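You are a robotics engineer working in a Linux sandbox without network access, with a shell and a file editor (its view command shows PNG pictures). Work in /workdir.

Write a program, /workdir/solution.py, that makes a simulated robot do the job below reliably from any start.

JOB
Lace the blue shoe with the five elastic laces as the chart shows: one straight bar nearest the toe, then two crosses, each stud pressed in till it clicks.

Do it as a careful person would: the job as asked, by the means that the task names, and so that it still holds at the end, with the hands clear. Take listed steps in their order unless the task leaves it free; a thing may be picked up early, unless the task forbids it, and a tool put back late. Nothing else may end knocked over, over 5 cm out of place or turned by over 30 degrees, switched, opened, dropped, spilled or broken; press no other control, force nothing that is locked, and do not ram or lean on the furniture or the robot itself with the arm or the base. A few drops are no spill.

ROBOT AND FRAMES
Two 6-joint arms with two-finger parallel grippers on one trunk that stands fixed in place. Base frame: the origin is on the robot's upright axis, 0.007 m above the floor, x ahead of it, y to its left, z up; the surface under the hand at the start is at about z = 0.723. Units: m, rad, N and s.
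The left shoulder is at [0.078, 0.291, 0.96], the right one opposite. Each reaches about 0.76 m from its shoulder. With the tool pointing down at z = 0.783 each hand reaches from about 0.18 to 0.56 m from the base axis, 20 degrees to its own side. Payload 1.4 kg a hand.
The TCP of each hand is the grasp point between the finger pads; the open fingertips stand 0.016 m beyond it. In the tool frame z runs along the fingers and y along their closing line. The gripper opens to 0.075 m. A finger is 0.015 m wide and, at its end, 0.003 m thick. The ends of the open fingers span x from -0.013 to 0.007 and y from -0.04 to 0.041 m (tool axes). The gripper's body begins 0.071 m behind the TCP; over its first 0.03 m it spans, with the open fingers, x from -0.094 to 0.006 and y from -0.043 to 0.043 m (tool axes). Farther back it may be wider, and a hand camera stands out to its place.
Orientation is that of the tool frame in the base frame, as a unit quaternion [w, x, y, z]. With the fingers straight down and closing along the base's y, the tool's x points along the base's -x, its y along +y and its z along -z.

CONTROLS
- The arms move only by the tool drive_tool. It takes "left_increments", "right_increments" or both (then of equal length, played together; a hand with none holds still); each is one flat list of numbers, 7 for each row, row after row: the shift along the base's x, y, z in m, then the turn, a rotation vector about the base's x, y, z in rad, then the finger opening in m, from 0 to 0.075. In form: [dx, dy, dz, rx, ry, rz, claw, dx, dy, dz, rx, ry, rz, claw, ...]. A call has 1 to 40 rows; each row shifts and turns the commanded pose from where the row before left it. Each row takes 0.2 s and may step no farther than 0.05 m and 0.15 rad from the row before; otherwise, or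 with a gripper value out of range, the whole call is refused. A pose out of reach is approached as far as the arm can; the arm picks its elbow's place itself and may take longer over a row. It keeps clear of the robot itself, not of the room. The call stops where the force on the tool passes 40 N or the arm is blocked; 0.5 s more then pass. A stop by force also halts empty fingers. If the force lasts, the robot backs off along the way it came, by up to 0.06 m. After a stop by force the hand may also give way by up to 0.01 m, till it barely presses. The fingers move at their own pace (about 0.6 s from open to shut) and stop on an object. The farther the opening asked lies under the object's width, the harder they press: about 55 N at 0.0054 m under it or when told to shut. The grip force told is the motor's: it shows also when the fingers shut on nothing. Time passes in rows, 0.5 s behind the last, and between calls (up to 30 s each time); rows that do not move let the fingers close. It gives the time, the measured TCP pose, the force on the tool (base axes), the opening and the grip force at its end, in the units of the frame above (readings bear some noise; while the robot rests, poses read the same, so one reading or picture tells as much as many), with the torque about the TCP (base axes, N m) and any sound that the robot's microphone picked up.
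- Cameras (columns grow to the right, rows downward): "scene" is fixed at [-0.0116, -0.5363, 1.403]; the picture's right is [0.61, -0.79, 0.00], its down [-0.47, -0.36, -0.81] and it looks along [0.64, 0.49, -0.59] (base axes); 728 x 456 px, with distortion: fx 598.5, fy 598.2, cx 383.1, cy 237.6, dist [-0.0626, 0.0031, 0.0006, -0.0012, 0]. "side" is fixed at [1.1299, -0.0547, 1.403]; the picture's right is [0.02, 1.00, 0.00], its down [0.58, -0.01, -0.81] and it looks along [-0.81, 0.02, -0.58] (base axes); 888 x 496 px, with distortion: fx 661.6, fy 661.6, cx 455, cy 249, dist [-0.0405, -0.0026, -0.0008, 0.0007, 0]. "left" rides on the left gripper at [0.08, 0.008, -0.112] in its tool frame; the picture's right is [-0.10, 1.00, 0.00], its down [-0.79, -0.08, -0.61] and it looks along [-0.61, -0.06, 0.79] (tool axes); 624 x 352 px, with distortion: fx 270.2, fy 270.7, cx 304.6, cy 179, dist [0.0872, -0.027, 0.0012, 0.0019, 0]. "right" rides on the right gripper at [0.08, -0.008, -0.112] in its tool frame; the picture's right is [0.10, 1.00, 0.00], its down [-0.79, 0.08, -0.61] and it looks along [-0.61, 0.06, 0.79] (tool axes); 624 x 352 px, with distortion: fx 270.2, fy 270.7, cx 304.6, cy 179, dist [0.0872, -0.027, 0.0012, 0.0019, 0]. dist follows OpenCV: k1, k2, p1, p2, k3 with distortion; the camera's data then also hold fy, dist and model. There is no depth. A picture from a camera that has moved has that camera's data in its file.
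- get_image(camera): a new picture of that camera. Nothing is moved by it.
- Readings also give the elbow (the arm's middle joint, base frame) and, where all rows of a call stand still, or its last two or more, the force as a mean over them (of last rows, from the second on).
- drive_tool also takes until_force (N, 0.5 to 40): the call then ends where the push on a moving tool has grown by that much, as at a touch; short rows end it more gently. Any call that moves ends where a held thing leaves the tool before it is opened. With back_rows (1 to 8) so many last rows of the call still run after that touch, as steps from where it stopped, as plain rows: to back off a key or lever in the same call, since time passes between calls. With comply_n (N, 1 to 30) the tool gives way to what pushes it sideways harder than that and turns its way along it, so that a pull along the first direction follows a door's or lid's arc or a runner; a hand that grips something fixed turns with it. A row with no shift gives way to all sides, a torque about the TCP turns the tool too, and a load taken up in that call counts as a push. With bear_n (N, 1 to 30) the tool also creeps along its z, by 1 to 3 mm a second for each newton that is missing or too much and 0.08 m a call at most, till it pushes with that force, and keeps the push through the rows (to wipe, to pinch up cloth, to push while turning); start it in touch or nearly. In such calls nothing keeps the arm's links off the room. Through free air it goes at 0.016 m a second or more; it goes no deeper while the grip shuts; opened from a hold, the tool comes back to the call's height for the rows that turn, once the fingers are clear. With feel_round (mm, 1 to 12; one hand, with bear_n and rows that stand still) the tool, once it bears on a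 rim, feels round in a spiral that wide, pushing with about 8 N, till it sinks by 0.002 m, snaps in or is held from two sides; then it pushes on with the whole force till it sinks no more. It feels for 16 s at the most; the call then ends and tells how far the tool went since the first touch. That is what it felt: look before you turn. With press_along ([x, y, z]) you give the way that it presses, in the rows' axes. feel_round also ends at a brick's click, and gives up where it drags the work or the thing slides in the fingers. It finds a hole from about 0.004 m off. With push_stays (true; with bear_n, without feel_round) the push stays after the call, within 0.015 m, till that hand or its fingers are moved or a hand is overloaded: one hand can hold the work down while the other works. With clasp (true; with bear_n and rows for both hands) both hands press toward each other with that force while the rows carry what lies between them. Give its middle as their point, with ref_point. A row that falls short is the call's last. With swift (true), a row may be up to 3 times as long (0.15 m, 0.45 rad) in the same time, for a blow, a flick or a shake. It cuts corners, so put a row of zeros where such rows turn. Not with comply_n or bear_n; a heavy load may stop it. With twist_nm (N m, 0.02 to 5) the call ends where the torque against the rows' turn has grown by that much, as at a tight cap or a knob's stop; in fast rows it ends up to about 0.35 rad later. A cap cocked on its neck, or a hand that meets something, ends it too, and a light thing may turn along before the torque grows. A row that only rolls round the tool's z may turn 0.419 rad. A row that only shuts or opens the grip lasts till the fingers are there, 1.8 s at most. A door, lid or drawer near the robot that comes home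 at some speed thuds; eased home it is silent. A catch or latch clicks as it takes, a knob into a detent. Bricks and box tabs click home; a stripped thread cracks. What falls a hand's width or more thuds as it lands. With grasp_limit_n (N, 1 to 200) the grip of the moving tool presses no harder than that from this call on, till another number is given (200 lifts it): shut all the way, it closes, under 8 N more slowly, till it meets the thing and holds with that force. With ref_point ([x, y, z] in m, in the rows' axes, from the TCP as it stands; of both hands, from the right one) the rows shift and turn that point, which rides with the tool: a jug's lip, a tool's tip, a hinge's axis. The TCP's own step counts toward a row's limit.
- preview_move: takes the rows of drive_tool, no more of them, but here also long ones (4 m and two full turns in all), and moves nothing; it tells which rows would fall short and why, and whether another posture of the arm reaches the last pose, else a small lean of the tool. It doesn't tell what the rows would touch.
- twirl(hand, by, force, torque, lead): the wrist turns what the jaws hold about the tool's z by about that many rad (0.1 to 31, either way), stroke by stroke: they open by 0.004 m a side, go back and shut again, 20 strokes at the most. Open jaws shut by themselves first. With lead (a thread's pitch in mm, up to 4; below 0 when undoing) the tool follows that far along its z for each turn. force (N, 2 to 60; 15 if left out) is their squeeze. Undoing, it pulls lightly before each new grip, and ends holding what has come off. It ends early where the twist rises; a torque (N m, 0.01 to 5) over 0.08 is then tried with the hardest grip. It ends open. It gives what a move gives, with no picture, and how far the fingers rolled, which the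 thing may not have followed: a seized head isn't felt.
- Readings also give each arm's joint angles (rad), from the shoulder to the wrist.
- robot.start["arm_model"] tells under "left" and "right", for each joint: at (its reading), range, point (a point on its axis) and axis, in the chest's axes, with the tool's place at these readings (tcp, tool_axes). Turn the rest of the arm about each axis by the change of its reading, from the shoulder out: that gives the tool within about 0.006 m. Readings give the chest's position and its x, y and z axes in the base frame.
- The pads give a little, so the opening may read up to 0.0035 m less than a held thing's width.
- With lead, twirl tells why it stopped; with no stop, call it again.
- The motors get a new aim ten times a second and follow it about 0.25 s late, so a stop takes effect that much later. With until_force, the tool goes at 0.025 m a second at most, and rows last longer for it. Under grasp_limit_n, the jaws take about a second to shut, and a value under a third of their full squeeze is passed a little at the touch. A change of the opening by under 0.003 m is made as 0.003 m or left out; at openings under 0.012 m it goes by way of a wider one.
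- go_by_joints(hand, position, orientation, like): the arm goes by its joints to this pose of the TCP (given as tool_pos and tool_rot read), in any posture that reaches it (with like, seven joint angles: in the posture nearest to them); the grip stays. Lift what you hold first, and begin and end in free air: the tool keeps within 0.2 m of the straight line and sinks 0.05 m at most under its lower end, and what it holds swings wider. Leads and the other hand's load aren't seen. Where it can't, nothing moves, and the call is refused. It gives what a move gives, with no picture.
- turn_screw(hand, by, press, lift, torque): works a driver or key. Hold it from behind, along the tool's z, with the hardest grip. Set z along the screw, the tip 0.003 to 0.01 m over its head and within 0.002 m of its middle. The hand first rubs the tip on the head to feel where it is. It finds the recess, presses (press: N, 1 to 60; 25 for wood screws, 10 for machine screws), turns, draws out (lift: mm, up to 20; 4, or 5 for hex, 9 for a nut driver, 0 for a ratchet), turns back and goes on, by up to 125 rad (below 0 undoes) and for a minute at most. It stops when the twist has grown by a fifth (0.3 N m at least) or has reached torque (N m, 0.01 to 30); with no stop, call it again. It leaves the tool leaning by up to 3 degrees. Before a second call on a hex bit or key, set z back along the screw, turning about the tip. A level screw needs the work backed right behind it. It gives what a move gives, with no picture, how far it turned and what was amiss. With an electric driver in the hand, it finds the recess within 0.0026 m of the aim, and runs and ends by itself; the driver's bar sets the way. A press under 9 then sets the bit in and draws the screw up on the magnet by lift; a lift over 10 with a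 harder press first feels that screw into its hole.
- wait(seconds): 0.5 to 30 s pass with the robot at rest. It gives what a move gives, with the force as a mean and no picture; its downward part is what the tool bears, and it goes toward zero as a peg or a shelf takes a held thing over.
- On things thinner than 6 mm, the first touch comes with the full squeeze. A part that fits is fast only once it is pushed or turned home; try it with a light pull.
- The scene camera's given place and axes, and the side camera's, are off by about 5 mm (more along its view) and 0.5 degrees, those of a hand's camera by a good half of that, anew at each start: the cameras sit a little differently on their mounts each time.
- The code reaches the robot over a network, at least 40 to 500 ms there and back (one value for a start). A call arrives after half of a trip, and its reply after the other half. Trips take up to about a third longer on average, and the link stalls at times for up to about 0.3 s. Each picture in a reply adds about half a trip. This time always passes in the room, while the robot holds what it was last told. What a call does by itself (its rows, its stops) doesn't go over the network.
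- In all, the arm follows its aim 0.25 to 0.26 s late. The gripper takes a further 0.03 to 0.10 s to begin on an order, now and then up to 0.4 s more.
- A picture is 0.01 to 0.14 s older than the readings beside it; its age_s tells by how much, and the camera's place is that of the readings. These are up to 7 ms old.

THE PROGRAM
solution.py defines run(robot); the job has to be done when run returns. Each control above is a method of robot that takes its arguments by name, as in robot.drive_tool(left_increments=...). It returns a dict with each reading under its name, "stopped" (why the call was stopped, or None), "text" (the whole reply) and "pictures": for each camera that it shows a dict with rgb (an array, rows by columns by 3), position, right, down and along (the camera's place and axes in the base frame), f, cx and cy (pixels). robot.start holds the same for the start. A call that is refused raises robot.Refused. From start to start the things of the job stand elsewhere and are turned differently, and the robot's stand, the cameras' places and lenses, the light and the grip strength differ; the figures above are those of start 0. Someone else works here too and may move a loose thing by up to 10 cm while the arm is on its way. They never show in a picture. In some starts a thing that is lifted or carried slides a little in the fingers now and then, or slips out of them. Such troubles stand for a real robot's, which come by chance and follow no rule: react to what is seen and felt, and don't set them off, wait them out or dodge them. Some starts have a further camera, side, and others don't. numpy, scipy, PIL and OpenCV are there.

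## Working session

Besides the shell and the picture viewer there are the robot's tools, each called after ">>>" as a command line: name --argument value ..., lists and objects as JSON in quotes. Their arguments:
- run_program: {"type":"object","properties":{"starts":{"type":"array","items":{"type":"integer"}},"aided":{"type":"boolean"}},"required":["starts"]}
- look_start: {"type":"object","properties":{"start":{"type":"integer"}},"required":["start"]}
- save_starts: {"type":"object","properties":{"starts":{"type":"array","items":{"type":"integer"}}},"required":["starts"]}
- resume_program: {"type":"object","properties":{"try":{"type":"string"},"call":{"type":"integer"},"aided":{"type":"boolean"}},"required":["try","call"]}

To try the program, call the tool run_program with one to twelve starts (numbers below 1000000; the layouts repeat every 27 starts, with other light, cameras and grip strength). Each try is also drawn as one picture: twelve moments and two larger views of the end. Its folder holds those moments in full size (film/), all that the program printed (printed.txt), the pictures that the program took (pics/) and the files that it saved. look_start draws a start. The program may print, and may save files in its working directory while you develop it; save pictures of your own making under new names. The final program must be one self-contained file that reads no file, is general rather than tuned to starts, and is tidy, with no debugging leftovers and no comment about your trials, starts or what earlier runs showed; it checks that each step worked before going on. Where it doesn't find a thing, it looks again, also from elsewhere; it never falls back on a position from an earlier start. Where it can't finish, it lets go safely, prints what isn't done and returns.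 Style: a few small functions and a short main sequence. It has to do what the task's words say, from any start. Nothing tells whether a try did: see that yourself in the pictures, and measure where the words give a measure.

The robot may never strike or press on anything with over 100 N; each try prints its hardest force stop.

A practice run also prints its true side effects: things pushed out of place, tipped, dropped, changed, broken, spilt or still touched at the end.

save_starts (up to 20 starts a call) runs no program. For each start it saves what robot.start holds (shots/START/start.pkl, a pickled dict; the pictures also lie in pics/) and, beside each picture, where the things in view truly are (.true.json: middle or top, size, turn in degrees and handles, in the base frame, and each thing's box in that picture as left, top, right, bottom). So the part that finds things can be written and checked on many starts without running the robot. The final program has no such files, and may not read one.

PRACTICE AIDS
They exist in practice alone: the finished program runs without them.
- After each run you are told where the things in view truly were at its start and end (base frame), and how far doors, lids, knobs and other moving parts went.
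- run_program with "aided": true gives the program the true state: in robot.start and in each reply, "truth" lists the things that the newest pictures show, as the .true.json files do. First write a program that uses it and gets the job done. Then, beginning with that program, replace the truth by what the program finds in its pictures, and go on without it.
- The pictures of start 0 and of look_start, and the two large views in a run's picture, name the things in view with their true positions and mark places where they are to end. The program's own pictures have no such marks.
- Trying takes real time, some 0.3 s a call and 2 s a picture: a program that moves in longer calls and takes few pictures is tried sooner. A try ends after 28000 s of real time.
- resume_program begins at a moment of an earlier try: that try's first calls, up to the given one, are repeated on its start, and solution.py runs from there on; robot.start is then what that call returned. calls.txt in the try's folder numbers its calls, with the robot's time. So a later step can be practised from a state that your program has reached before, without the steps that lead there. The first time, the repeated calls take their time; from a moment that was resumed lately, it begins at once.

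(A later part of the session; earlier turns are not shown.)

```bash
cd /workdir && cat src/f_plan.py
```

```text
# ---------------------------------------------------------------- planning moves

OPENING = 20 * MM


class Job:
    """What is known of the work."""

    def __init__(self, robot):
        self.robot = robot
        self.left, self.right = Arm(robot, "left"), Arm(robot, "right")
        self.shoe = self.holder = None
        self.stock = list(range(5))  # the laces in the holder
        self.seated = []  # the eyelets with a stud in them
        self.astray = None  # where a lace between holder and shoe was last known to be
        self.laid = False  # whether that lace has been laid across the shoe
        self.regrips = 0  # how often the present stud has been given up for a new grip
        self.stuck = False  # whether its peg has been set into the eyelet; drawing it out would lift the shoe
        self.missed = []  # how the hand was turned where it failed to take it

    @property
    def to_do(self):
        return [e for e in LACING if e not in self.seated]

    @property
    def hole(self):
        return self.shoe @ EYELETS[self.to_do[0]]

    @property
    def tethered(self):
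        """Whether the present lace has one stud in the shoe already."""
        return PARTNERS[self.to_do[0]] in self.seated

    def other(self, arm):
        return self.left if arm is self.right else self.right

    def ground(self, points, throat=THROAT):
        """Distance of points from the table, the shoe and the holder."""
        x, y, z = np.moveaxis(self.holder.inverse()(points), -1, 0)
        holder = np.maximum.reduce([abs(x) - 0.055, abs(y) - 0.11, z + 0.006])
        return np.minimum.reduce([shoe_distance(self.shoe.inverse()(points), throat), holder, z + TABLE_BELOW_HOLDER])

    def studs(self):
        """The poses of the studs in the shoe and in the holder."""
        seated = self.shoe @ SEATED_STUDS[self.seated]
        stock = self.holder @ HOLDER_STUDS[self.stock + [k + 5 for k in self.stock]]
        return Pose(np.r_[seated.p, stock.p], np.r_[seated.R, stock.R])

    def from_studs(self, points):
        """Distance of points from the heads of those studs."""
        local = self.studs().inverse()(points.reshape(-1, 3))
        apart = np.maximum(norm(local[..., :2]) - HEAD_RADIUS, abs(local[..., 2]) - HEAD_HALF)
        return apart.min(0, initial=1).reshape(points.shape[:-1])

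    def clearance(self, points):
        return np.minimum(self.ground(points), self.from_studs(points))

    def in_hole(self, stud):
        """Whether a stud stands so squarely in the next eyelet that it may be stuck there."""
        stud = self.hole.inverse() @ stud
        return stud.z[2] > 0.88 and norm(stud(0.8 * PEG_TIP)[:2]) < 3.5 * MM and stud(PEG_TIP)[2] > -2 * MM

    def tugs(self, studs):
        """Whether the present lace would pull at the shoe with its free stud in any of these poses."""
        anchor = self.shoe(SEATED_STUDS.p[PARTNERS[self.to_do[0]]])
        return self.tethered and norm(studs.p - anchor).max() > LACE_LENGTH + 3 * MM

    def in_sight(self, view, place):
        return self.clearance(place + np.outer(np.arange(0.008, 0.06, 0.002), unit(view.pose.p - place))).min() > -MM


def strain(job, arm, tools, opening, sunk=0, other=None):
    """How awkward tool poses are: near 0 when well in reach and clear of everything, over 1 when not.

    `sunk` is how far the ground is known to lie under its model here, `other` where the other hand will be.
    """
    spare = arm.solve(tools)[1]
    tools, shape = tools[spare > 0], hand_points(opening)
    points, from_tips = tools(shape), norm(shape - FINGERTIP)
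    other_hand = cKDTree((other or job.other(arm).pose)(hand_points(job.other(arm).width)))
    heads = tools.inverse()(job.studs()(HEAD_POINTS).reshape(-1, 3))
    gaps = [(job.ground(points) + sunk - 0.06 * from_tips).min(-1),
            np.c_[finger_distance(heads, opening), job.from_studs(points[:, shape[:, 2] > 0.01])].min(-1),
            (other_hand.query(points, distance_upper_bound=0.1)[0] - 0.02 - 0.15 * from_tips).min(-1) / 6]
    cost = np.full(len(spare), np.inf)
    cost[spare > 0] = np.exp(-np.array(gaps) / (1.2 * MM)).sum(0)
    return cost + np.exp(-abs(spare) / 0.1) + 4 * np.exp(-abs(spare) / 0.025)


def best_of(costs, what):
    note("   best", what, np.min(costs))
    if np.min(costs) > 6:
        raise Trouble(f"there is no room {what}")
    return np.argmin(costs)


def travel(job, arm, goal, step=0.035, sunk=0):
    """Take the fingertips to the goal, straight or in as low an arc as keeps the hand clear."""
    q, spare = arm.solve(goal)
    if spare < 0:
        raise Trouble(f"the {arm.side} hand cannot reach there")
    start, shift = arm.pose(FINGERTIP), goal(FINGERTIP) - arm.pose(FINGERTIP)
    paths, costs = [], []
    for arc in (0, 0.006, 0.015, 0.03, 0.06, 0.1):
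        count = int(1.5 * max((norm(shift) + arc) / step, norm(q - arm.q) / 0.16)) + 2
        t = np.sin(np.linspace(0, np.pi / 2, count + 1)[1:, None]) ** 2
        path = arm.reaching(arm.q + (q - arm.q) * t, start + shift * t + UP * arc * np.sin(np.pi * t) ** 0.7)
        paths.append(np.vstack([path[:-1], q]))
        tools = arm.true_pose(paths[-1][:-1])
        costs.append(strain(job, arm, tools, max(arm.width, arm.claw), sunk).max() + 8 * arc)
        if arm.held is not None:
            studs = tools @ arm.held
            costs[-1] += 0.2 * (job.clearance(studs(STUD_POINTS)).min() + sunk < MM) + 150 * arc * job.tugs(studs)
    arm.follow(paths[best_of(np.array(costs) / 3, f"for the {arm.side} hand to get there")])


def peek(job, arm, target, way, gap, roll=0):
    """A picture of a target `gap` beyond the fingertips, looking as nearly along `way` as the arm can.

    The camera keeps to the side of the arm's base, turned by `roll`.
    """
    side = turn(UP * roll) @ unit((arm.base - target) * [1, 1, 0]) - UP
    ways = sphere(1500)
    ways = np.repeat(ways[np.argsort(-ways @ way)[:250]], 5, 0)
    rolls = np.tile([-1, -0.5, 0, 0.5, 1], 250)
    R = axes(ways, side) @ turn(UP * rolls[:, None]) @ axes(SIGHT, AHEAD).T
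    tools = pointing(target - gap * ways, R)
    level = job.ground(target[None], -1)
    rise = np.min([(job.ground(target - far * ways, -1) - level) / far for far in (0.02, 0.06)], 0)
    cost = 10 * (1 - ways @ unit(way)) + 0.2 * rolls ** 2 + 10 * np.maximum(0.3 - rise, 0)
    travel(job, arm, tools[best_of(cost + strain(job, arm, tools, arm.claw, -8 * MM), "to look")])
    return arm.look()


def all_grasps():
    """Ways to hold a stud, as its pose in the tool frame; the fingertips keep off its cord and its underside."""
    spin, tilt, shallow, ahead = grid(np.arange(0, 360, 15) * DEG, np.r_[-90:95:5, 110:270:20] * DEG, [0, 1], [0, 1]).T
    R, slant = turn(-LEFT * tilt[:, None]) @ turn(UP * spin[:, None]), abs(np.sin(tilt))
    over_cord = abs(np.sin(spin)) > 0.55
    depth = np.where(over_cord, 0.3 - 1.5 * slant ** 2, 2 - 3.2 * slant) - shallow * (1.3 + 2 * slant)
    shift = np.outer(1 - 3 * slant ** 4, UP) + np.outer(2.5 * ahead, AHEAD) - depth[:, None] * R[..., 2]
    return Pose(FINGERTIP + MM * shift, R)


GRASPS = all_grasps()
PLAIN_GRASP = Pose(FINGERTIP, axes(UP, -LEFT))
# A dangling stud is met from a little below, so that the upper finger does not push its cord away.
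FROM_BELOW = Pose(MM * np.array([-2, 0, -1]), turn(-0.1 * LEFT))
SQUARE = np.r_[[np.zeros(3)], circle(6 * DEG, 4)]
ASKEW = np.vstack([circle(lean * DEG, 16) for lean in (20, 32, 45, 58)])


def flimsiness(grasp):
    """How much of a stud's head the fingers leave uncovered: 0 for a full grip, about 1 for a shallow one."""
    out = (grasp.p - FINGERTIP) / MM
    return np.maximum(dot(out, grasp.z) - 0.7, 0) / 1.5 + np.maximum(out[..., 0] - 1, 0) / 1.5


def best_seat(job, grasp, leans):
    """The handiest of these leans for a held stud with its peg in the next eyelet: its cost and the stud's pose."""
    spins = np.repeat(np.arange(-60, 61, 15) * DEG, len(leans))
    leans = np.tile(leans, (9, 1))
    tips = Pose(UP * MM * (5.7 - 7 * norm(leans))[:, None], turn(leans) @ turn(UP * spins[:, None]))
    studs = job.hole @ tips @ Pose(-PEG_TIP)
    costs = (strain(job, job.right, studs @ grasp.inverse(), 15 * MM, 2 * MM) + spins ** 2
             + 0.8 * norm(leans) + 2 * np.maximum(norm(leans) - 0.56, 0)
             + np.exp(-job.from_studs(studs(HEAD_POINTS)).min(1) / MM - 1))
    return costs.min(), studs[costs.argmin()]


def plan_seat(job, grasp):
    """How to bring a held stud into the next eyelet: the cost, its pose, and whether it can be pressed home so.

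    If not, it is only stood askew in the eyelet, to be gripped anew.
    """
    cost, stud = best_seat(job, grasp, SQUARE)
    cost += grasp.z[0] ** 2 + 8 * (1 - grasp.z[2]) ** 2 + 0.15 * flimsiness(grasp)
    bother = 0.8 + 0.4 * job.regrips
    if job.laid and cost > bother:
        detour, askew = best_seat(job, grasp, ASKEW)
        if min(bother, 2.5) + detour < cost:
            return min(bother, 2.5) + detour, askew, False
    return cost, stud, True


def meeting_places(job):
    """Poses in which a stud may dangle for the right hand to take it, the handiest first."""
    return Pose([0.51, 0.24, job.holder.p[2] + 0.19], axes(grid([0.15, 0.7, 1.6], [1], [0.1]), UP))


def plan_meeting(job, held, grasp):
    """How to hold a lace out for the right hand's grasp: the cost, the dangling stud's pose and the left hand's."""
    dangling = meeting_places(job)
    bends = np.vstack([circle(bend, 24) for bend in (0.1, 0.6, 1.1, 1.5)])
    lifts = UP * (LACE_LENGTH - 0.004 * norm(bends)[:, None] ** 2) - 0.01 * np.cross(UP, bends)
    tools = Pose(dangling.p[:, None] + lifts, turn(bends) @ axes(dangling.z * [1, 1, 0], -UP)[:, None]) @ held.inverse()
    costs = np.array([strain(job, job.left, tools[k], 0.03, other=taking) + 0.5 * (1 + tools.z[k] @ taking.z)
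                      + strain(job, job.right, taking + np.outer([0, -0.05], taking.z), OPENING, other=Pose()).sum()
                      + 0.5 * abs(bends @ dangling.z[k]) + 0.8 * (k > 0)
                      for k, taking in enumerate(dangling @ (grasp @ FROM_BELOW).inverse())])
    k, bend = np.unravel_index(costs.argmin(), costs.shape)
    return costs.min(), dangling[k], tools[k, bend]


def plan_lay(job, grasp):
    """Where to lower a lace that hangs from this grasp, beyond the far row of eyelets: the cost and the tool's pose."""
    x, y, _ = EYELETS.p[job.to_do[0]]
    across, heelward = -np.sign(y) * job.shoe.y, min(0.022, 0.074 - x)
    place = job.hole(-0.019 * UP) + 0.052 * across + 0.03 * UP + heelward * (job.shoe.x + 0.5 * UP)
    leans, spins = grid(np.linspace(0.2, 1, 5), np.linspace(-1.2, 1.2, 7)).T[..., None]
    cords = turn(UP * spins) @ (across + (0.3 + 22 * heelward) * job.shoe.x)
    tools = Pose(place, axes(leans * job.shoe.x - UP, cords)) @ grasp.inverse()
    costs = sum(strain(job, job.right, tools + high * UP, 10 * MM) for high in (0, 0.05))
    costs += np.ravel(leans / 2 + abs(spins))
    return costs.min(), tools[costs.argmin()]


def onward_cost(job, arm, grasp):
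    """How awkward it is to go on with a stud in this grasp; at worst it has to be put down again."""
    if arm is job.left:
        return min(plan_meeting(job, grasp, PLAIN_GRASP)[0] / 2, 4)
    return min(plan_seat(job, grasp)[0] + (0 if job.laid else plan_lay(job, grasp)[0] / 2), 4)


def plan_reach(job, arm, stud, tool, sunk=0):
    """How best to bring the open fingers round a stud: the cost, the tool's last pose, and the way back from there."""
    swing, lean, aside = grid(np.arange(-60, 61, 20) * DEG, [-0.2, 0, 0.2], [-2 * MM, 0, 2 * MM]).T
    ends, ways = tool + np.outer(aside, tool.y), unit(np.c_[np.sin(swing), lean, -np.cos(swing)]) @ tool.R.T
    costs = []
    for far in (0, 4, 8, 13, 20, 35):
        tools = ends + far * MM * ways
        room = finger_distance(tools.inverse()(stud(HEAD_POINTS)), arm.claw).min(-1)
        costs.append(strain(job, arm, tools, arm.claw, sunk) + np.exp(-room / (1.2 * MM)))
    costs = np.max(costs, 0) + 0.02 * swing ** 2 + 0.1 * abs(lean)
    return costs.min(), ends[costs.argmin()], ways[costs.argmin()]


def choose_grasp(job, arm, costs, further=lambda k: 0):
    """The grasp that is best for both taking a stud and going on with it; `further` costs are slow to work out."""
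    totals = np.full(len(costs), np.inf)
    costs = costs + 0.25 * flimsiness(GRASPS)
    for k in np.argsort(costs):
        if costs[k] < min(totals.min(), 11):
            totals[k] = costs[k] + onward_cost(job, arm, GRASPS[k])
            if totals[k] == totals.min():
                totals[k] += max(further(k), 0)
    return GRASPS[best_of(0.4 * totals, "to take hold of the stud")]


def plan_pickup(job, arm, stud, sunk):
    """The best grasp for a loose stud; the fingers must not shut on a stud beside it as well."""
    tools = stud @ GRASPS.inverse()
    least = strain(job, arm, tools, arm.claw - 4 * MM, sunk)
    pinch = finger_distance(tools.inverse()(job.studs()(HEAD_POINTS).reshape(-1, 3)), 10 * MM).min(-1)
    missed = sum(np.exp(-(norm(rotvec(tools.R @ R.T)) / 0.35) ** 2) for R in job.missed)
    costs = least + 3 * np.exp(-pinch / (1.2 * MM)) + missed
    return choose_grasp(job, arm, costs, lambda k: plan_reach(job, arm, stud, tools[k], sunk)[0] - least[k])


def way_back(job, arm):
    """The clearest direction between the finger pads in which the hand can leave its place."""
    tool, angles = arm.pose, np.arange(-60, 61, 15) * DEG
    ways = turn(tool.y * angles[:, None]) @ -tool.z
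    costs = sum(strain(job, arm, tool + far * ways, max(arm.claw, arm.width)) for far in (0.005, 0.015, 0.035))
    return ways[np.argmin(costs + 0.02 * angles ** 2)]
```

```bash
cd /workdir && cat src/h_skills.py src/i_main.py
```

```text
# ---------------------------------------------------------------- taking studs

def check_held(arm, view=None):
    """Make sure that the stud is between the fingers, and measure how it sits there."""
    if not arm.holding:
        raise Trouble(f"the {arm.side} hand holds no stud")
    view = (view or arm.look()).at(arm.mount)
    across = np.cross(LEFT, SIGHT)
    slides = np.arange(-6, 6, 0.2) * MM
    tries = Pose(arm.held.p * [1, 0, 1] + slides[:, None] * across, axes(arm.held.z * [1, 0, 1], arm.held.x))
    scores = stud_score(tries, [Patch(view, arm.held.p, 0.022)],
                        lambda points: (abs(points[..., 1]) < 4.2 * MM) * (np.arange(54) < 48))
    seen = tries[np.argmax(scores - (slides / 0.015) ** 2)]
    note_draw(view, seen)
    note("held", seen.p * 1e3, seen.z, scores.max(), "moved", (seen.p - arm.held.p) @ across * 1e3)
    note_held(arm, seen)
    arm.held = seen


def close_on(job, arm, stud, grasp, sunk=0):
    """Bring the open fingers round a stud, correct the aim by looking on the way, and grip it."""
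    _, tool, back = plan_reach(job, arm, stud, stud @ grasp.inverse(), sunk)
    around = stud.inverse() @ tool
    note("grasp", grasp.p * 1e3, grasp.z, grasp.x, "reach", _, around.inverse().p[1] * 1e3, back @ tool.R)
    travel(job, arm, tool + 0.035 * back, sunk=sunk)
    for far, within in ((0.013, 3 * MM), (0.005, 1.8 * MM)):
        arm.settle(stud @ around + far * back, within)
        stud = refind(arm.look(), stud)
    arm.settle(stud @ around, 0.9 * MM)
    arm.held = arm.pose.inverse() @ stud
    arm.grip()
    check_held(arm)


def lift(job, arm):
    """Draw a lace straight up till it hangs free, and bring it nearer; the hand leans only as its reach demands."""
    out, leans = unit((arm.pose.p - arm.base) * [1, 1, 0]), np.linspace(-0.5, 0.5, 21)
    for shift in (0.015 * UP, 0.06 * UP, 0.05 * UP + 0.4 * (0.38 - arm.pose.p[0]) * AHEAD):
        tools = pointing(arm.pose(FINGERTIP) + shift, turn(np.outer(leans, np.cross(UP, out))) @ arm.pose.R)
        arm.move(tools[np.argmin(strain(job, arm, tools, arm.width, 3 * MM) + 3 * abs(leans))], norm(shift) / 4)


def let_go(job, arm):
    if arm.held is not None and job.astray is not None:
        job.astray = arm.pose(FINGERTIP)
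    arm.release(max(arm.claw, min(arm.width + 5 * MM, 15 * MM)))
    arm.move(arm.pose + 0.025 * way_back(job, arm), 0.006)


def put_down(job, arm):
    """Lay the held lace on the bare table, drawing it out straight on the way down."""
    place = np.array([0.38, 0, job.holder.p[2] - 0.006])
    out = unit(place - arm.base)
    tool = pointing(place, axes(out - 0.6 * UP, -out))
    travel(job, arm, tool + (0.07 * UP + 0.04 * AHEAD))
    arm.move(tool, 0.008)
    arm.claw = 0.035
    let_go(job, arm)


def take_from_holder(job):
    """Lift the handiest lace out of the holder by one of its studs, with the left hand if it reaches."""
    laces = check_holder(job)
    studs = job.holder @ HOLDER_STUDS[laces]
    tools = studs[:, None] @ GRASPS.inverse()
    costs = np.array([[strain(job, arm, tools[k], OPENING, MM) + extra + norm(studs.p[k] - arm.base)
                       for k in range(len(laces))] for arm, extra in ((job.left, 0), (job.right, 2))])
    costs += 3 * norm(tools.z - unit(0.7 * job.holder.x - UP)) ** 2
    side, k, _ = np.unravel_index(best_of(costs, "at the holder"), costs.shape)
    arm = (job.left, job.right)[side]
    park(job, job.other(arm))
    arm.claw = OPENING
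    try:
        close_on(job, arm, studs[k], choose_grasp(job, arm, costs[side, k] - costs.min()), MM)
    except Blocked:
        job.holder += 1.5 * MM * UP  # the fingers have met it, so it stands higher than it looked
        raise
    job.stock.remove(laces[k])
    job.astray, job.laid = studs.p[k], False
    lift(job, arm)


def find_dangling(job, arm, dangling, tool):
    """The pose of the dangling stud, from two views between which no joint moves but the last."""
    rolls = np.outer(np.linspace(-0.8, 0.8, 17), np.eye(6)[5])
    tools = arm.true_pose(arm.solve(tool + -0.04 * tool.z)[0] + rolls)
    costs = strain(job, arm, tools, arm.claw) + rolls[:, 5] ** 2
    travel(job, arm, tools[best_of(costs[:9] + costs[8:], "to look")])
    views = [arm.look()]
    arm.follow(arm.q + rolls[9:])
    views.append(arm.look())
    near = spots(views, dangling.p + grid(*[np.arange(-0.036, 0.036, 0.0015)] * 3))
    if not near:
        raise Trouble("the dangling stud cannot be made out")
    studs = [fit_stud([view], Pose(near[0], dangling.R), 2 * MM, [0.07, 0.04, 0.03])[0] for view in views]
    places = np.array([stud.p for stud in studs])
    note_draw(views[0], studs[0])
    note_draw(views[1], studs[1])
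    note("dangling", (places - dangling.p).ravel() * 1e3, studs[0].z, studs[1].z)
    return Pose(meeting(places, unit(places - [view.pose.p for view in views])), axes(studs[0].z + studs[1].z, UP))


def hand_over(job):
    """Hold a lace out by one stud with the left hand, and let the right hand take the stud that dangles."""
    left, right = job.left, job.right
    tools = meeting_places(job)[0] @ (GRASPS @ FROM_BELOW).inverse()
    oddness = 2 - GRASPS.z[:, 2] - abs(GRASPS.x[:, 1])
    grasp = choose_grasp(job, right, strain(job, right, tools, OPENING, other=Pose()) + oddness)
    cost, dangling, giving = plan_meeting(job, left.held, grasp)
    note("meeting", cost, dangling.z)
    if cost > 7:
        return put_down(job, left)
    tool = dangling @ (grasp @ FROM_BELOW).inverse()
    travel(job, left, giving)
    check_held(left)
    right.claw = OPENING + 5 * MM
    stud = find_dangling(job, right, dangling, tool)
    note("dangling", (stud.p - dangling.p) * 1e3)
    note_truth(stud.p, 0.08)
    tools = stud @ (GRASPS @ FROM_BELOW).inverse()
    costs = strain(job, right, tools, OPENING) + 0.2 * norm(rotvec(tools.R @ tool.R.T)) ** 2 + oddness
    close_on(job, right, stud, choose_grasp(job, right, costs) @ FROM_BELOW)
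    right.held += 1.5 * MM * SIGHT  # the upper finger pushes the stud out by its cord, partly unseen
    left.release(0.03)
    park(job, left)


def take_loose(job, arm, stud):
    """Grip a stud where it lies and ease it clear; one that may be stuck in the eyelet stays there."""
    sunk, arm.claw = np.clip(-job.ground(stud(STUD_POINTS)).min(), -2 * MM, 3 * MM), OPENING
    grasp = plan_pickup(job, arm, stud, sunk)
    job.missed.append(stud.R @ grasp.R.T)
    close_on(job, arm, stud, grasp, sunk)
    job.missed, job.stuck = [], job.in_hole(stud)
    if not job.stuck:
        ways = 0.01 * sphere(200)
        arm.move(arm.pose + ways[np.argmax(job.clearance(stud.p + ways) + 0.5 * ways @ (UP - 0.5 * stud.z))], 0.005)


def take_from_shoe(job):
    """Pick up the free stud of the lace whose other stud is in the shoe."""
    anchor = EYELETS.p[PARTNERS[job.to_do[0]]]
    likely = job.shoe(anchor * [[1, -1.5, 1], [1, 0, 1], [1, 2, 0]])
    take_loose(job, job.right, find_loose(job, job.right, likely, resting_places(job, job.shoe(anchor), 0.072)))


def take_astray(job):
    """Pick up a lace that is neither in the holder nor fast in the shoe, if possible by a stud at the next eyelet."""
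    arm, place = job.right, job.hole(-0.7 * PEG_TIP)
    try:
        stud = find_loose(job, arm, [place, place] if job.laid else [], resting_places(job, place, 0.015))
    except Trouble:
        arm, place = find_dropped(job)
        stud = find_loose(job, arm, [place, place], resting_places(job, place, 0.03))
    job.laid = job.in_hole(stud)
    take_loose(job, arm, stud)
    if not job.laid:
        lift(job, arm)


# ---------------------------------------------------------------- pressing studs in

def pressing(arm, tools, forces):
    """Joint commands that make the held stud's tip push with these forces in these tool poses."""
    q = arm.solve(tools)[0]
    loads = np.c_[forces, np.cross(tools.R @ arm.held(PEG_TIP), forces)]
    return q + loads @ arm.jacobian(q[0] + arm.offset) / STIFFNESS


def press_in(job):
    """Press the held stud home from where it stands, harder and rocking it till it clicks or begins to topple.

    The push is aimed at the sole, so that it cannot tip the shoe.
    """
    arm = job.right
    stud = arm.pose @ arm.held
    local = job.shoe.inverse() @ stud
    on_sole = local.p - local.z * (local.p[2] + SOLE_BELOW_SHOE) / local.z[2]
    way = unit(job.shoe(on_sole.clip([-1, -0.024, -1], [1, 0.024, 1])) - stud.p)
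    stages = np.array([(0, 6), (0, 16), (0, 24), (0, 31), (0, 37), (0.12, 36), (-0.12, 36), (0.22, 36), (-0.22, 36)])
    with suppress(Trouble):
        for before, stage in zip(stages, stages[1:]):
            leans, forces = np.linspace(before, stage, 8).T[..., None]
            tools = Pose(stud(PEG_TIP), turn(leans * arm.pose.y) @ stud.R) @ Pose(-PEG_TIP) @ arm.held.inverse()
            arm.drive(pressing(arm, tools, forces * way))
            gone = (stud.inverse() @ arm.pose @ arm.held)(PEG_TIP) - PEG_TIP
            note("pressed", stage, gone * 1e3)
            note_peg(job)
            if arm.clicked or norm(gone[:2]) > (2 + 0.1 * stage[1]) * MM or gone[2] > 12 * MM:
                break
        arm.drive(np.linspace(arm.command, arm.q, 6)[1:])


def lay_across(job):
    """Lower a lace beyond the far row of eyelets; drawn across from there, its free stud tips up onto its peg."""
    cost, tool = plan_lay(job, job.right.held)
    best_of([cost], "to lay the lace on the shoe")
    travel(job, job.right, tool + 0.05 * UP)
    job.laid = True
    job.right.move(tool, 0.012)


def lay_anew(job):
    """Bring a stud that is badly held to just beyond its eyelet, as nearly upright as the hand allows."""
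    arm, turns = job.right, np.vstack([angle * sphere(400) for angle in np.arange(0.2, 3, 0.15)])
    studs = Pose(MM * np.array([-6, 0, -12]), turn(turns))
    tools = job.hole @ studs @ arm.held.inverse()
    costs = strain(job, arm, tools, 15 * MM) + 2 * (1 - studs.z @ UP) + 0.5 * (1 - studs.x @ AHEAD)
    costs += 0.05 * norm(arm.solve(tools)[0] - arm.q)
    travel(job, arm, tools[best_of(costs, "to lay the stud down")], 0.008)


def hover(job, stud):
    """Hold the stud short of this pose, where it leaves its eyelet in sight."""
    tool = stud @ job.right.held.inverse() + -0.015 * stud.z
    aside = tool.R @ np.cross(SIGHT, LEFT)
    travel(job, job.right, tool + np.clip(0.0135 + 0.02 * stud.z @ aside, 0, 0.013) * aside, 0.008, 2 * MM)


def aim(job, stud):
    """Look at the held stud and the eyelets; gives the tool pose that has the peg's tip at the mouth of the next."""
    arm = job.right
    view = arm.look()
    check_held(arm, view)
    found = find_eyelets(view, job.shoe, job.to_do, 10)
    shoe = realign(view, job.shoe, EYELETS.p, found, [2 * MM, 2 * MM, MM, 0.005])
    note("aim", job.to_do[0], sorted(found), (shoe.p - job.shoe.p) * 1e3, "cost", *np.insert(np.array(plan_seat(job, arm.held)[::2], object), 1, "home"), "turn", rotvec(job.hole.R.T @ stud.R) / DEG, "stuck" * int(job.stuck))
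    note_peg(job)
    return Pose(shoe(EYELETS.p[job.to_do[0]]), stud.R) @ Pose(-PEG_TIP) @ arm.held.inverse()


def enter(job, tool):
    """Set the peg into the eyelet; where it slides off the rim instead, raise it and try again."""
    arm, hole = job.right, job.hole
    for _ in range(3):
        arm.settle(tool + -0.004 * hole.z, 1.2 * MM)
        arm.move(tool + 0.006 * hole.z, 0.002, free=False)
        gone = ((arm.pose @ arm.held)(PEG_TIP) - (tool @ arm.held)(PEG_TIP)) @ hole.R
        note("entered", gone * 1e3)
        note_peg(job)
        job.stuck = arm.clicked or norm(gone[:2]) < 3.4 * MM
        if job.stuck:
            return
        arm.move(arm.pose + -(gone[2] + 0.006) * hole.z, 0.003)
    raise Trouble("the peg keeps missing its eyelet")


def insert(job):
    """Bring the held stud into the next eyelet, and press it home if the grip allows."""
    arm = job.right
    cost, stud, home = plan_seat(job, arm.held)
    if cost > 5:
        if job.laid and not job.stuck:
            lay_anew(job)
        raise Trouble("the stud cannot be brought to its eyelet in this grip")
    if not job.laid:
        lay_across(job)
    if job.stuck:
        arm.move(aim(job, stud) + 0.006 * job.hole.z, 0.002, free=False)
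        note("entered", np.zeros(3))
    else:
        hover(job, stud)
        enter(job, aim(job, stud))
    if home:
        press_in(job)


def seat(job):
    """Press the stud in the right hand into the next eyelet; if it will not go in, give it up for a new grip."""
    arm, job.regrips = job.right, job.regrips + 1
    try:
        insert(job)
    except Trouble as trouble:
        print(f"Taking a new grip: {trouble}.")
        note_trouble(job)
        if arm.holding and not job.laid:
            return put_down(job, arm)
    if arm.clicked and job.stuck:
        job.seated, job.astray, job.regrips = job.seated + job.to_do[:1], None, 0
    note_truth(arm.pose(FINGERTIP), 0.012)
    job.stuck = arm.clicked = False
    let_go(job, arm)
    check_shoe(job)


# ---------------------------------------------------------------- the job

def advance(job):
    """Take the next step that brings a stud into the next eyelet."""
    if job.right.holding:
        seat(job)
    elif job.left.holding:
        hand_over(job)
    elif job.tethered:
        take_from_shoe(job)
    elif job.astray is not None:
        take_astray(job)
    else:
        take_from_holder(job)


def withdraw(job):
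    """Take the empty hands out of the way."""
    for arm in (job.left, job.right):
        arm.read(job.robot.wait(seconds=0.5))
        if not arm.holding:
            for step in (let_go, park):
                with suppress(Trouble, job.robot.Refused):
                    step(job, arm)


def give_up(job, trouble):
    print(f"Not done: {len(job.to_do)} of the 10 studs are not in the shoe, because {trouble}.")
    for arm in (job.left, job.right):
        with suppress(Trouble, job.robot.Refused):
            if arm.holding:
                (let_go if job.tethered else put_down)(job, arm)


def lace(job):
    """Fill the eyelets one by one."""
    for _ in range(90):
        note_state(job)
        try:
            advance(job)
        except (Trouble, job.robot.Refused) as trouble:
            print(f"Trying again: {trouble}.")
            note_trouble(job)
            withdraw(job)
        if not job.to_do:
            return
    raise Trouble("too many steps went wrong")


def run(robot):
    job = Job(robot)
    note_resume(job)
    try:
        find_work(job)
        survey_fingers(job, job.left)
        survey_holder(job)
        survey_fingers(job, job.right)
        survey_shoe(job)
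        lace(job)
        print("All ten studs have clicked home.")
    except (Trouble, robot.Refused) as trouble:
        give_up(job, trouble)
    withdraw(job)
```

```bash
cd /workdir && cat src/c_shoe.py src/d_stud.py src/e_find.py
```

```text
# ---------------------------------------------------------------- the studs and the shoe

# Stud frame: origin in the middle of the head, z along the peg, x along the cord.
HEAD_RADIUS, HEAD_HALF, BEVEL = 6 * MM, 5.3 * MM, 0.8 * MM
PEG_RADIUS, PEG_TIP = 1.9 * MM, np.array([0, 0, 11]) * MM
CORD_RADIUS, CORD_LEVEL, LACE_LENGTH = 1.7 * MM, 2.5 * MM, 62 * MM
HEAD_POINTS = np.vstack([circle(HEAD_RADIUS, 12) + UP * z for z in (-HEAD_HALF, 0, HEAD_HALF)])
STUD_POINTS = np.r_[HEAD_POINTS, [PEG_TIP]]

# Shoe frame: origin at the root of the tongue, x toward the heel, z up. Eyelets 0 to 4 run
# from the toe to the heel on the side of -y, and 5 to 9 face them.
EYELET_PLACES = MM * np.array([(8.77, 21.75, 12.45), (24.21, 21.60, 20.68), (39.48, 21.23, 29.20),
                               (54.80, 20.31, 37.47), (71.70, 21.65, 39.99)])
EYELET_NORMALS = np.array([(-0.43, 0.12, 0.89), (-0.48, 0.20, 0.85), (-0.48, 0.30, 0.83),
                           (-0.37, 0.50, 0.79), (-0.26, 0.70, 0.66)])
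EYELET_PLACES, EYELET_NORMALS = (np.r_[half * [1, -1, 1], half] for half in (EYELET_PLACES, EYELET_NORMALS))

# The chart: a bar 5-0, a cross 7-1 and 6-2, a cross 9-3 and 8-4.
LACING = [5, 0, 7, 1, 6, 2, 9, 3, 8, 4]
PARTNERS = [5, 7, 6, 9, 8, 0, 2, 1, 4, 3]
EYELETS = Pose(EYELET_PLACES, axes(-EYELET_NORMALS, EYELET_PLACES[PARTNERS] - EYELET_PLACES))
SEATED_STUDS = EYELETS @ Pose(-UP * HEAD_HALF)
RING_RADIUS = 4.4 * MM
INSTEP = np.array([42, 0, 27]) * MM
THROAT = 22 * MM
SOLE_BELOW_SHOE, TABLE_BELOW_SHOE = 58 * MM, 79 * MM

# The upper: at each x, its distance from a line 25 mm under the origin, every 10 degrees from the top down.
UPPER_X = MM * np.array([-78, -62, -40, -20, 0, 10, 25, 40, 55, 70, 85, 100, 130, 175, 200])
UPPER_RADIUS = MM * np.array([
    [1, 1, 1, 1, 2, 2, 3, 4, 5, 8],
    [20, 20, 20, 21, 22, 24, 25, 27, 29, 30],
    [28, 29, 30, 31, 32, 35, 37, 38, 39, 40],
    [32, 33, 34, 35, 37, 40, 42, 44, 44, 44],
    [36, 36, 38, 39, 41, 44, 46, 47, 47, 46],
    [40, 41, 42, 44, 45, 46, 47, 47, 47, 46],
    [49, 49, 50, 51, 51, 50, 48, 47, 47, 46],
    [57, 58, 58, 57, 55, 51, 48, 46, 45, 44],
    [67, 67, 65, 60, 56, 51, 48, 45, 42, 41],
    [75, 74, 68, 61, 55, 51, 47, 44, 42, 40],
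    [85, 85, 73, 62, 54, 49, 46, 43, 40, 39],
    [83, 85, 79, 64, 53, 47, 44, 41, 38, 37],
    [79, 81, 80, 70, 53, 47, 42, 38, 36, 34],
    [95, 95, 85, 66, 53, 47, 41, 37, 34, 32],
    [1, 1, 1, 1, 2, 2, 3, 4, 5, 8]])
UPPER_STEEPNESS = np.sqrt(1 + np.gradient(UPPER_RADIUS, UPPER_X, axis=0).clip(-1, 1) ** 2
                          + np.gradient(np.log(UPPER_RADIUS), 10 * DEG, axis=1).clip(-2, 0.5) ** 2)


def shoe_distance(points, throat):
    """Distance of points (shoe frame) from the shoe, with a throat this wide, and from the board that holds it."""
    x, y, z = np.moveaxis(points, -1, 0)
    where = [np.interp(x, UPPER_X, range(len(UPPER_X))), np.arctan2(abs(y), z + 0.025) / (10 * DEG)]
    radius, steepness = (map_coordinates(table, where, order=1, mode="nearest")
                         for table in (UPPER_RADIUS, UPPER_STEEPNESS))
    beyond = x - x.clip(UPPER_X[0], UPPER_X[-1])
    upper = (np.sqrt(y ** 2 + (z + 0.025) ** 2 + beyond ** 2) - radius) / steepness
    board = np.maximum.reduce([z + 0.038, abs(y) - 0.085, abs(x - 0.06) - 0.18])
    over_tongue = np.maximum(0.88 * (z - 0.53 * x), z - 0.039)
    flare = np.interp(x, [0.066, 0.09], [1, 2])
    in_throat = np.minimum.reduce([flare * throat / 2 - abs(y), over_tongue, x - 0.004, 0.15 - x])
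    return np.minimum(np.maximum(upper, in_throat), board)


def facing(view, shoe, eyelets, least):
    placed = shoe @ EYELETS
    return [e for e in eyelets if unit(placed.p[e] - view.pose.p) @ placed.z[e] > least]


def ring_candidates(view, shoe, eyelets, span):
    """Bright rings within `span` pixels of where each eyelet is expected: (number, column, row)."""
    pad = span + 40
    image = np.pad(blur(np.log(view.rgb[..., :2].min(-1) + 15), 0.5), pad, mode="edge")
    found = []
    for e in facing(view, shoe, eyelets, 0.35):
        eyelet = shoe @ EYELETS[e]
        middle = view.project(eyelet.p)
        if (middle < 0).any() or (middle > view.rgb.shape[1::-1]).any():
            continue
        ring, cloth = (np.array([image[v - span:v + span + 1, u - span:u + span + 1]
                                 for u, v in view.project(eyelet(circle(r, 12))).round().astype(int) + pad])
                       for r in (3.5 * MM, 5.8 * MM))
        score = blur(np.sort(np.minimum(ring - cloth, 0.7), axis=0)[:10].mean(0), 0.8)
        peaks = np.argwhere((score == cv2.dilate(score, np.ones((7, 7)))) & (score > 0.22))
        found += [(e, *(middle + peak[::-1] - span)) for peak in peaks]
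    return found


def ring_centre(view, eyelet, pixel):
    """The centre of a ring to a fraction of a pixel, or None where its rim is not clear."""
    rim = view.project(eyelet(circle(RING_RADIUS, 24))) - view.project(eyelet.p)
    normals = unit((np.roll(rim, -1, 0) - np.roll(rim, 1, 0))[:, ::-1] * [1, -1])
    normals *= np.sign(dot(normals, rim))[:, None]
    left, top = np.maximum(pixel.astype(int) - 20, 0)
    patch = view.rgb[top:top + 41, left:left + 41]
    if min(patch.shape[:2]) < 10:
        return None
    pixel = pixel - (left, top)
    for span in (2, 1.3):
        seen, slope = edges(-patch[..., 0], pixel + rim, normals, span)
        outside = pixel + rim + 2 * normals
        clear = (slope > 6) & (sample(patch[..., 2], outside) > 1.2 * sample(patch[..., 0], outside))
        if clear.sum() < 16:
            return None
        A, b = np.c_[normals, np.ones(24)][clear], dot(seen - pixel - rim, normals)[clear]
        change = np.linalg.lstsq(A, b, rcond=None)[0]
        pixel = pixel + change[:2]
    return pixel + (left, top) if np.std(A @ change - b) < 0.45 else None


def agreeing(marks, expected, span):
    """Of marks (number, column, row), those that are off their expected pixels in the same way: {number: pixel}."""
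    if not marks:
        return {}
    number, pixel = np.array(marks)[:, 0].astype(int), np.array(marks)[:, 1:]
    shift = pixel - expected[number]
    apart = norm(shift[:, None] - shift) / (2.5 + span / 6)
    best = (np.exp(-apart ** 2).sum(1) - 0.5 * norm(shift) / span).argmax()
    return {int(number[k]): pixel[k] for k in np.argsort(-apart[best]) if apart[best, k] < 1.3}


def find_eyelets(view, shoe, eyelets, span):
    """The eyelets that show near their expected places: {number: pixel}."""
    rough = agreeing(ring_candidates(view, shoe, eyelets, span), view.project(shoe(EYELETS.p)), span)
    found = {e: ring_centre(view, shoe @ EYELETS[e], pixel) for e, pixel in rough.items()}
    return {e: pixel for e, pixel in found.items() if pixel is not None}


# ---------------------------------------------------------------- studs in pictures

ZOOM = 3


class Patch:
    """A part of a picture as two maps: the distance to anything orange, and to an edge of it."""

    def __init__(self, view, point, reach):
        self.view, self.size = view, view.pixel_size(point)
        half = int(reach / self.size) + 1
        self.corner = view.project(point).round() - half
        rgb = cv2.getRectSubPix(view.rgb, (2 * half + 1,) * 2, tuple(self.corner + half))
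        rgb = blur(cv2.resize(rgb, None, fx=ZOOM, fy=ZOOM, interpolation=cv2.INTER_CUBIC), 1.6)
        self.to_orange = self.distances(warm(rgb))
        lines = cv2.Canny(rgb.clip(0, 255).astype(np.uint8), 10, 20, L2gradient=True) > 0
        self.to_edge = blur(self.distances(lines & (self.to_orange < self.size)), 0.7)

    def distances(self, mask):
        return cv2.distanceTransform((~mask).astype(np.uint8), cv2.DIST_L2, 5).clip(0, 999) * self.size / ZOOM

    def lookup(self, points):
        pixels = (self.view.project(points) - self.corner + 0.5) * ZOOM - 0.5
        pixels = pixels.clip(0, len(self.to_edge) - 1)
        return sample(self.to_edge, pixels), sample(self.to_orange, pixels, 0)


def stud_outline(stud, eye):
    """Points on the edges of studs as seen from `eye`, and the weight of each as evidence."""
    sight = unit(stud.p - eye)
    along = dot(sight, stud.z)[..., None]
    across, facing_eye = np.sqrt(1 - along ** 2), Pose(stud.p, axes(stud.z, -np.sign(along) * sight))
    arc = (circle(HEAD_RADIUS - BEVEL, 18) + UP * (HEAD_HALF - BEVEL))[np.arange(-4, 5)]
    sides = grid([0], [BEVEL - HEAD_RADIUS, HEAD_RADIUS - BEVEL], [-3 * MM, 0, 3 * MM])
    head = facing_eye(np.r_[arc, -arc, sides])
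    rims = np.r_[arc * [1, 1, -1], arc * [-1, 1, 1]] * 1.11

    def aside(points):
        offset = points - stud.p[..., None, :]
        return offset - sight[..., None, :] * dot(offset, sight[..., None, :])[..., None]

    peg = np.r_[grid([0], [-PEG_RADIUS, PEG_RADIUS], [7 * MM, 8.7 * MM]), [PEG_TIP] * 2]
    cord = stud(grid(MM * np.array([8, 10, 12]), [0], [CORD_LEVEL]))
    flank = CORD_RADIUS * unit(np.cross(stud.x, sight))[..., None, :]
    cord_shows = 0.7 * np.clip(norm(aside(cord)) / MM - 7, 0, 1)
    peg_shows = np.clip(((peg[:, 2] - HEAD_HALF) * across - HEAD_RADIUS * abs(along)) / MM - 0.5, 0, 1)
    apart = np.minimum(3 * across, 1)
    inner = 0.5 * apart * np.minimum(3 * abs(along), 1) * np.ones(9)
    weights = [np.ones(18) + 0 * along, apart * np.ones(6), inner * (along > 0), inner * (along < 0),
               peg_shows, cord_shows, cord_shows]
    points = [head + BEVEL * unit(aside(head)), facing_eye(np.r_[rims, peg]), cord + flank, cord - flank]
    return np.concatenate(points, -2), np.concatenate(weights, -1)


def stud_score(stud, patches, shows=lambda points: 1, strict=1.5):
    """How well studs in these poses match the pictures; about 1 for a stud in plain view."""
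    total = 0
    for patch in patches:
        points, weights = stud_outline(stud, patch.view.pose.p)
        to_edge, to_orange = patch.lookup(points)
        match = 1.2 / (1 + (to_edge / (0.6 * MM)) ** 2) - 0.2 - np.clip(to_orange / MM - 0.5, 0, strict)
        total = total + dot(match, weights * shows(points)) / 26
    return total / len(patches)


def fit_stud(views, guess, shift, spin, **options):
    """The stud's pose within about `shift` and `spin` (along its own axes) of the guess, and its score."""
    patches = [Patch(view, guess.p, 0.02 + 2 * np.max(shift)) for view in views]
    spread = np.r_[shift * np.ones(3), spin * np.ones(3)]

    def placed(x):
        return guess @ Pose().nudged(x * spread)

    def score(x):
        return stud_score(placed(x), patches, **options) - 0.01 * dot(x, x)

    x, _ = anneal(score, np.random.default_rng(0).normal(size=(4000, 6)), 0.4)
    return placed(x), stud_score(placed(x), patches, **options)


def refind(view, stud, least=0.2, reach=5 * MM):
    """The stud shifted across the line of sight to where the picture shows it."""
    steps = np.linspace(-reach, reach, 41)
    tries = stud + grid(steps, steps, [0]) @ axes(stud.p - view.pose.p, view.pose.x).T
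    scores = stud_score(tries, [Patch(view, stud.p, 0.025)], strict=0.3)
    best = np.argmax(scores - (norm(tries.p - stud.p) / 0.012) ** 2)
    note_draw(view, tries[best])
    note("refind", (tries.p[best] - stud.p) @ view.pose.R * 1e3, scores[best])
    if scores[best] < least:
        raise Trouble("the stud is not where it was")
    return tries[best]


def spots(views, places, known=(), least=0.25):
    """Up to four places where the pictures agree on a stud's head other than the known ones, the clearest first."""
    total = 0
    for view in views:
        r, g, b = np.moveaxis(blur(view.rgb, 1), -1, 0)
        image, hidden = np.clip(np.minimum(r - g, 2 * (g - b)) / (r + 30), 0, 1), np.zeros(r.shape)
        for head in known:
            cv2.fillConvexPoly(hidden, cv2.convexHull(view.project(head).round().astype(np.int32)), 1)
        pixels, size = view.project(places)[:, None], view.pixel_size(places)[:, None, None]
        inner, outer = (pixels + circle(radius, 12)[:, :2] / size for radius in (4.8 * MM, 8.5 * MM))
        filled = np.sort(sample(image, inner, 0), 1)[:, :4].mean(1)
        around = np.sort(sample(image * (1 - hidden), outer, 0), 1)[:, 3:9].mean(1)
        total += np.sqrt(np.maximum(filled - around, 0)) * (1 - 0.6 * sample(hidden, inner, 0).mean(1)) / len(views)
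    found = []
    while total.max() > least and len(found) < 4:
        note("spot", places[total.argmax()] * 1e3, total.max())
        found.append(places[total.argmax()])
        total[norm(places - found[-1]) < 0.012] = 0
    return found


def fit_any_way(views, near, likely):
    """The pose of a stud that lies any way round near a place, and its score; `likely` breaks ties for its peg's way."""
    patches = [Patch(view, near, 0.025) for view in views]
    tips = np.repeat(sphere(300), 8, 0)
    tries = Pose(near, axes(tips, np.random.default_rng(0).normal(size=tips.shape)))
    scores, found = stud_score(tries, patches), []
    for _ in range(8):
        guess = tries[scores.argmax()]
        scores[tips @ guess.z > 0.75] = -np.inf
        found.append(fit_stud(views, guess, 1.5 * MM, [0.35, 0.35, 1.5]))
    note("find_stud", [(s.z.round(1).tolist(), round(float(c), 2)) for s, c in sorted(found, key=lambda f: -f[1])[:5]])
    return max(found, key=lambda pair: pair[1] + 0.04 * pair[0].z @ likely)


def find_stud(views, near, likely):
    """The same, done a second time with each camera shifted a little so that the pictures agree."""
    stud, _ = fit_any_way(views, near, likely)
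    views = [view.at(view.pose + (stud.p - refind(view, stud, -np.inf, 1.8 * MM).p)) for view in views]
    return fit_any_way(views, stud.p, likely)


# ---------------------------------------------------------------- finding the shoe and the holder

# Holder frame: origin amid the studs' heads, x along the laces. Lace k has the studs k and k + 5.
HOLDER_STUDS = Pose(grid([-0.031, 0.031], 0.042 * np.arange(-2, 3), [0]),
                    axes(-UP, np.repeat([AHEAD, -AHEAD], 5, 0)))
TABLE_BELOW_HOLDER = 20 * MM
TABLE = Pose([0.52, 0, 0.73])  # about the middle of what the arms reach of it


def blue(rgb):
    r, g, b = np.moveaxis(rgb, -1, 0)
    return (b > 1.15 * r) & (b > 1.05 * g)


def grey(rgb):
    r, g, b = np.moveaxis(rgb, -1, 0)
    return (rgb.max(-1) < 135) & (g < 1.1 * np.maximum(r, b)) & (np.ptp(rgb, axis=-1) < 0.4 * g)


def warm(rgb):
    r, g, b = np.moveaxis(rgb, -1, 0)
    return (r > 1.15 * g + 3) & (r > 1.5 * b + 4)


def orange(rgb):
    r, g, b = np.moveaxis(rgb, -1, 0)
    return warm(rgb) & (g > 1.3 * b)


def shoe_looks():
    """Points of the shoe and its board with a colour test for each: two sets that must pass, and sets that must not."""
    angle = np.arange(10) * 10 * DEG
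    half = np.stack(np.broadcast_arrays(UPPER_X[:, None], UPPER_RADIUS * np.sin(angle),
                                        UPPER_RADIUS * np.cos(angle) - 0.025), -1)[1:-1, 1::3].reshape(-1, 3)
    along = np.linspace(-0.09, 0.21, 9)
    return [(np.r_[half, half * [1, -1, 1]], blue, 1), (grid(along, [-0.072, 0.072], [-0.058]), warm, 1),
            (grid(along, [-0.125, 0.125], [-0.079]), blue, -1), (grid(along, [-0.125, 0.125], [-0.079]), warm, -1)]


def holder_looks(laces):
    """The same for the holder with these laces in it."""
    across = HOLDER_STUDS.p[laces, 1]
    between = grid([-0.04, 0, 0.03], 0.042 * np.array([-2.4, -1.5, -0.5, 0.5, 1.5, 2.4]), [-0.006])
    return [(grid([-0.034, -0.028, 0.028, 0.034], np.r_[across - 0.003, across + 0.003], [0]), orange, 1),
            (between, grey, 0.7), (between, warm, -0.5), (grid([-0.08], [-0.08, 0, 0.08], [-0.02]), grey, -0.2),
            (grid([-0.03, 0.03], [-0.135, 0.135], [-0.02]), grey, -0.3)]


def find_thing(views, looks, near, spans=(0.28, 0.6, 1), leeway=0.06):
    """The level pose that best gives a thing its looks in the pictures, and how well the best of them fits.

    It is sought within `spans` (x, y, yaw) of a pose, and within about `leeway` of its height.
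    """
    maps = [[blur(test(view.rgb), 1.2) for _, test, _ in looks] for view in views]

    def matches(x):
        shares = np.array([[weight * sample(image, view.project(slid(near, x)(points)), 0).mean(-1)
                            for image, (points, _, weight) in zip(images, looks)] for view, images in zip(views, maps)])
        return np.maximum(2 * np.sqrt(shares[:, 0] * shares[:, 1]) + shares[:, 2:].sum(1), 0)

    xs, ys, yaws = (np.arange(-span, 1.01 * span, step) for span, step in zip(spans, (0.008, 0.008, 0.125)))
    x, _ = anneal(lambda x: (matches(x) ** 2).sum(0) - (x[:, 2] / leeway) ** 2, grid(xs, ys, [0], yaws),
                  [0.006, 0.006, leeway / 15, 0.06])
    return slid(near, x), matches(x).max()


def find_heads(view, holder, studs, span):
    """The holder's studs that show near their expected places: {number: pixel}."""
    thickness = cv2.distanceTransform(warm(blur(view.rgb, 0.6)).astype(np.uint8), cv2.DIST_L2, 5) - 0.8
    thickness *= thickness > 0.7 * cv2.dilate(thickness, np.ones((15, 15)))
    places, found = holder(HOLDER_STUDS.p), []
    for k in studs:
        cores = thickness * view.pixel_size(places[k]) > 4.3 * MM
        centres = cv2.connectedComponentsWithStats(cores.astype(np.uint8))[3][1:]
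        found += [(k, *centre) for centre in centres if norm(centre - view.project(places[k])) < span]
    return agreeing(found, view.project(places), span)
```

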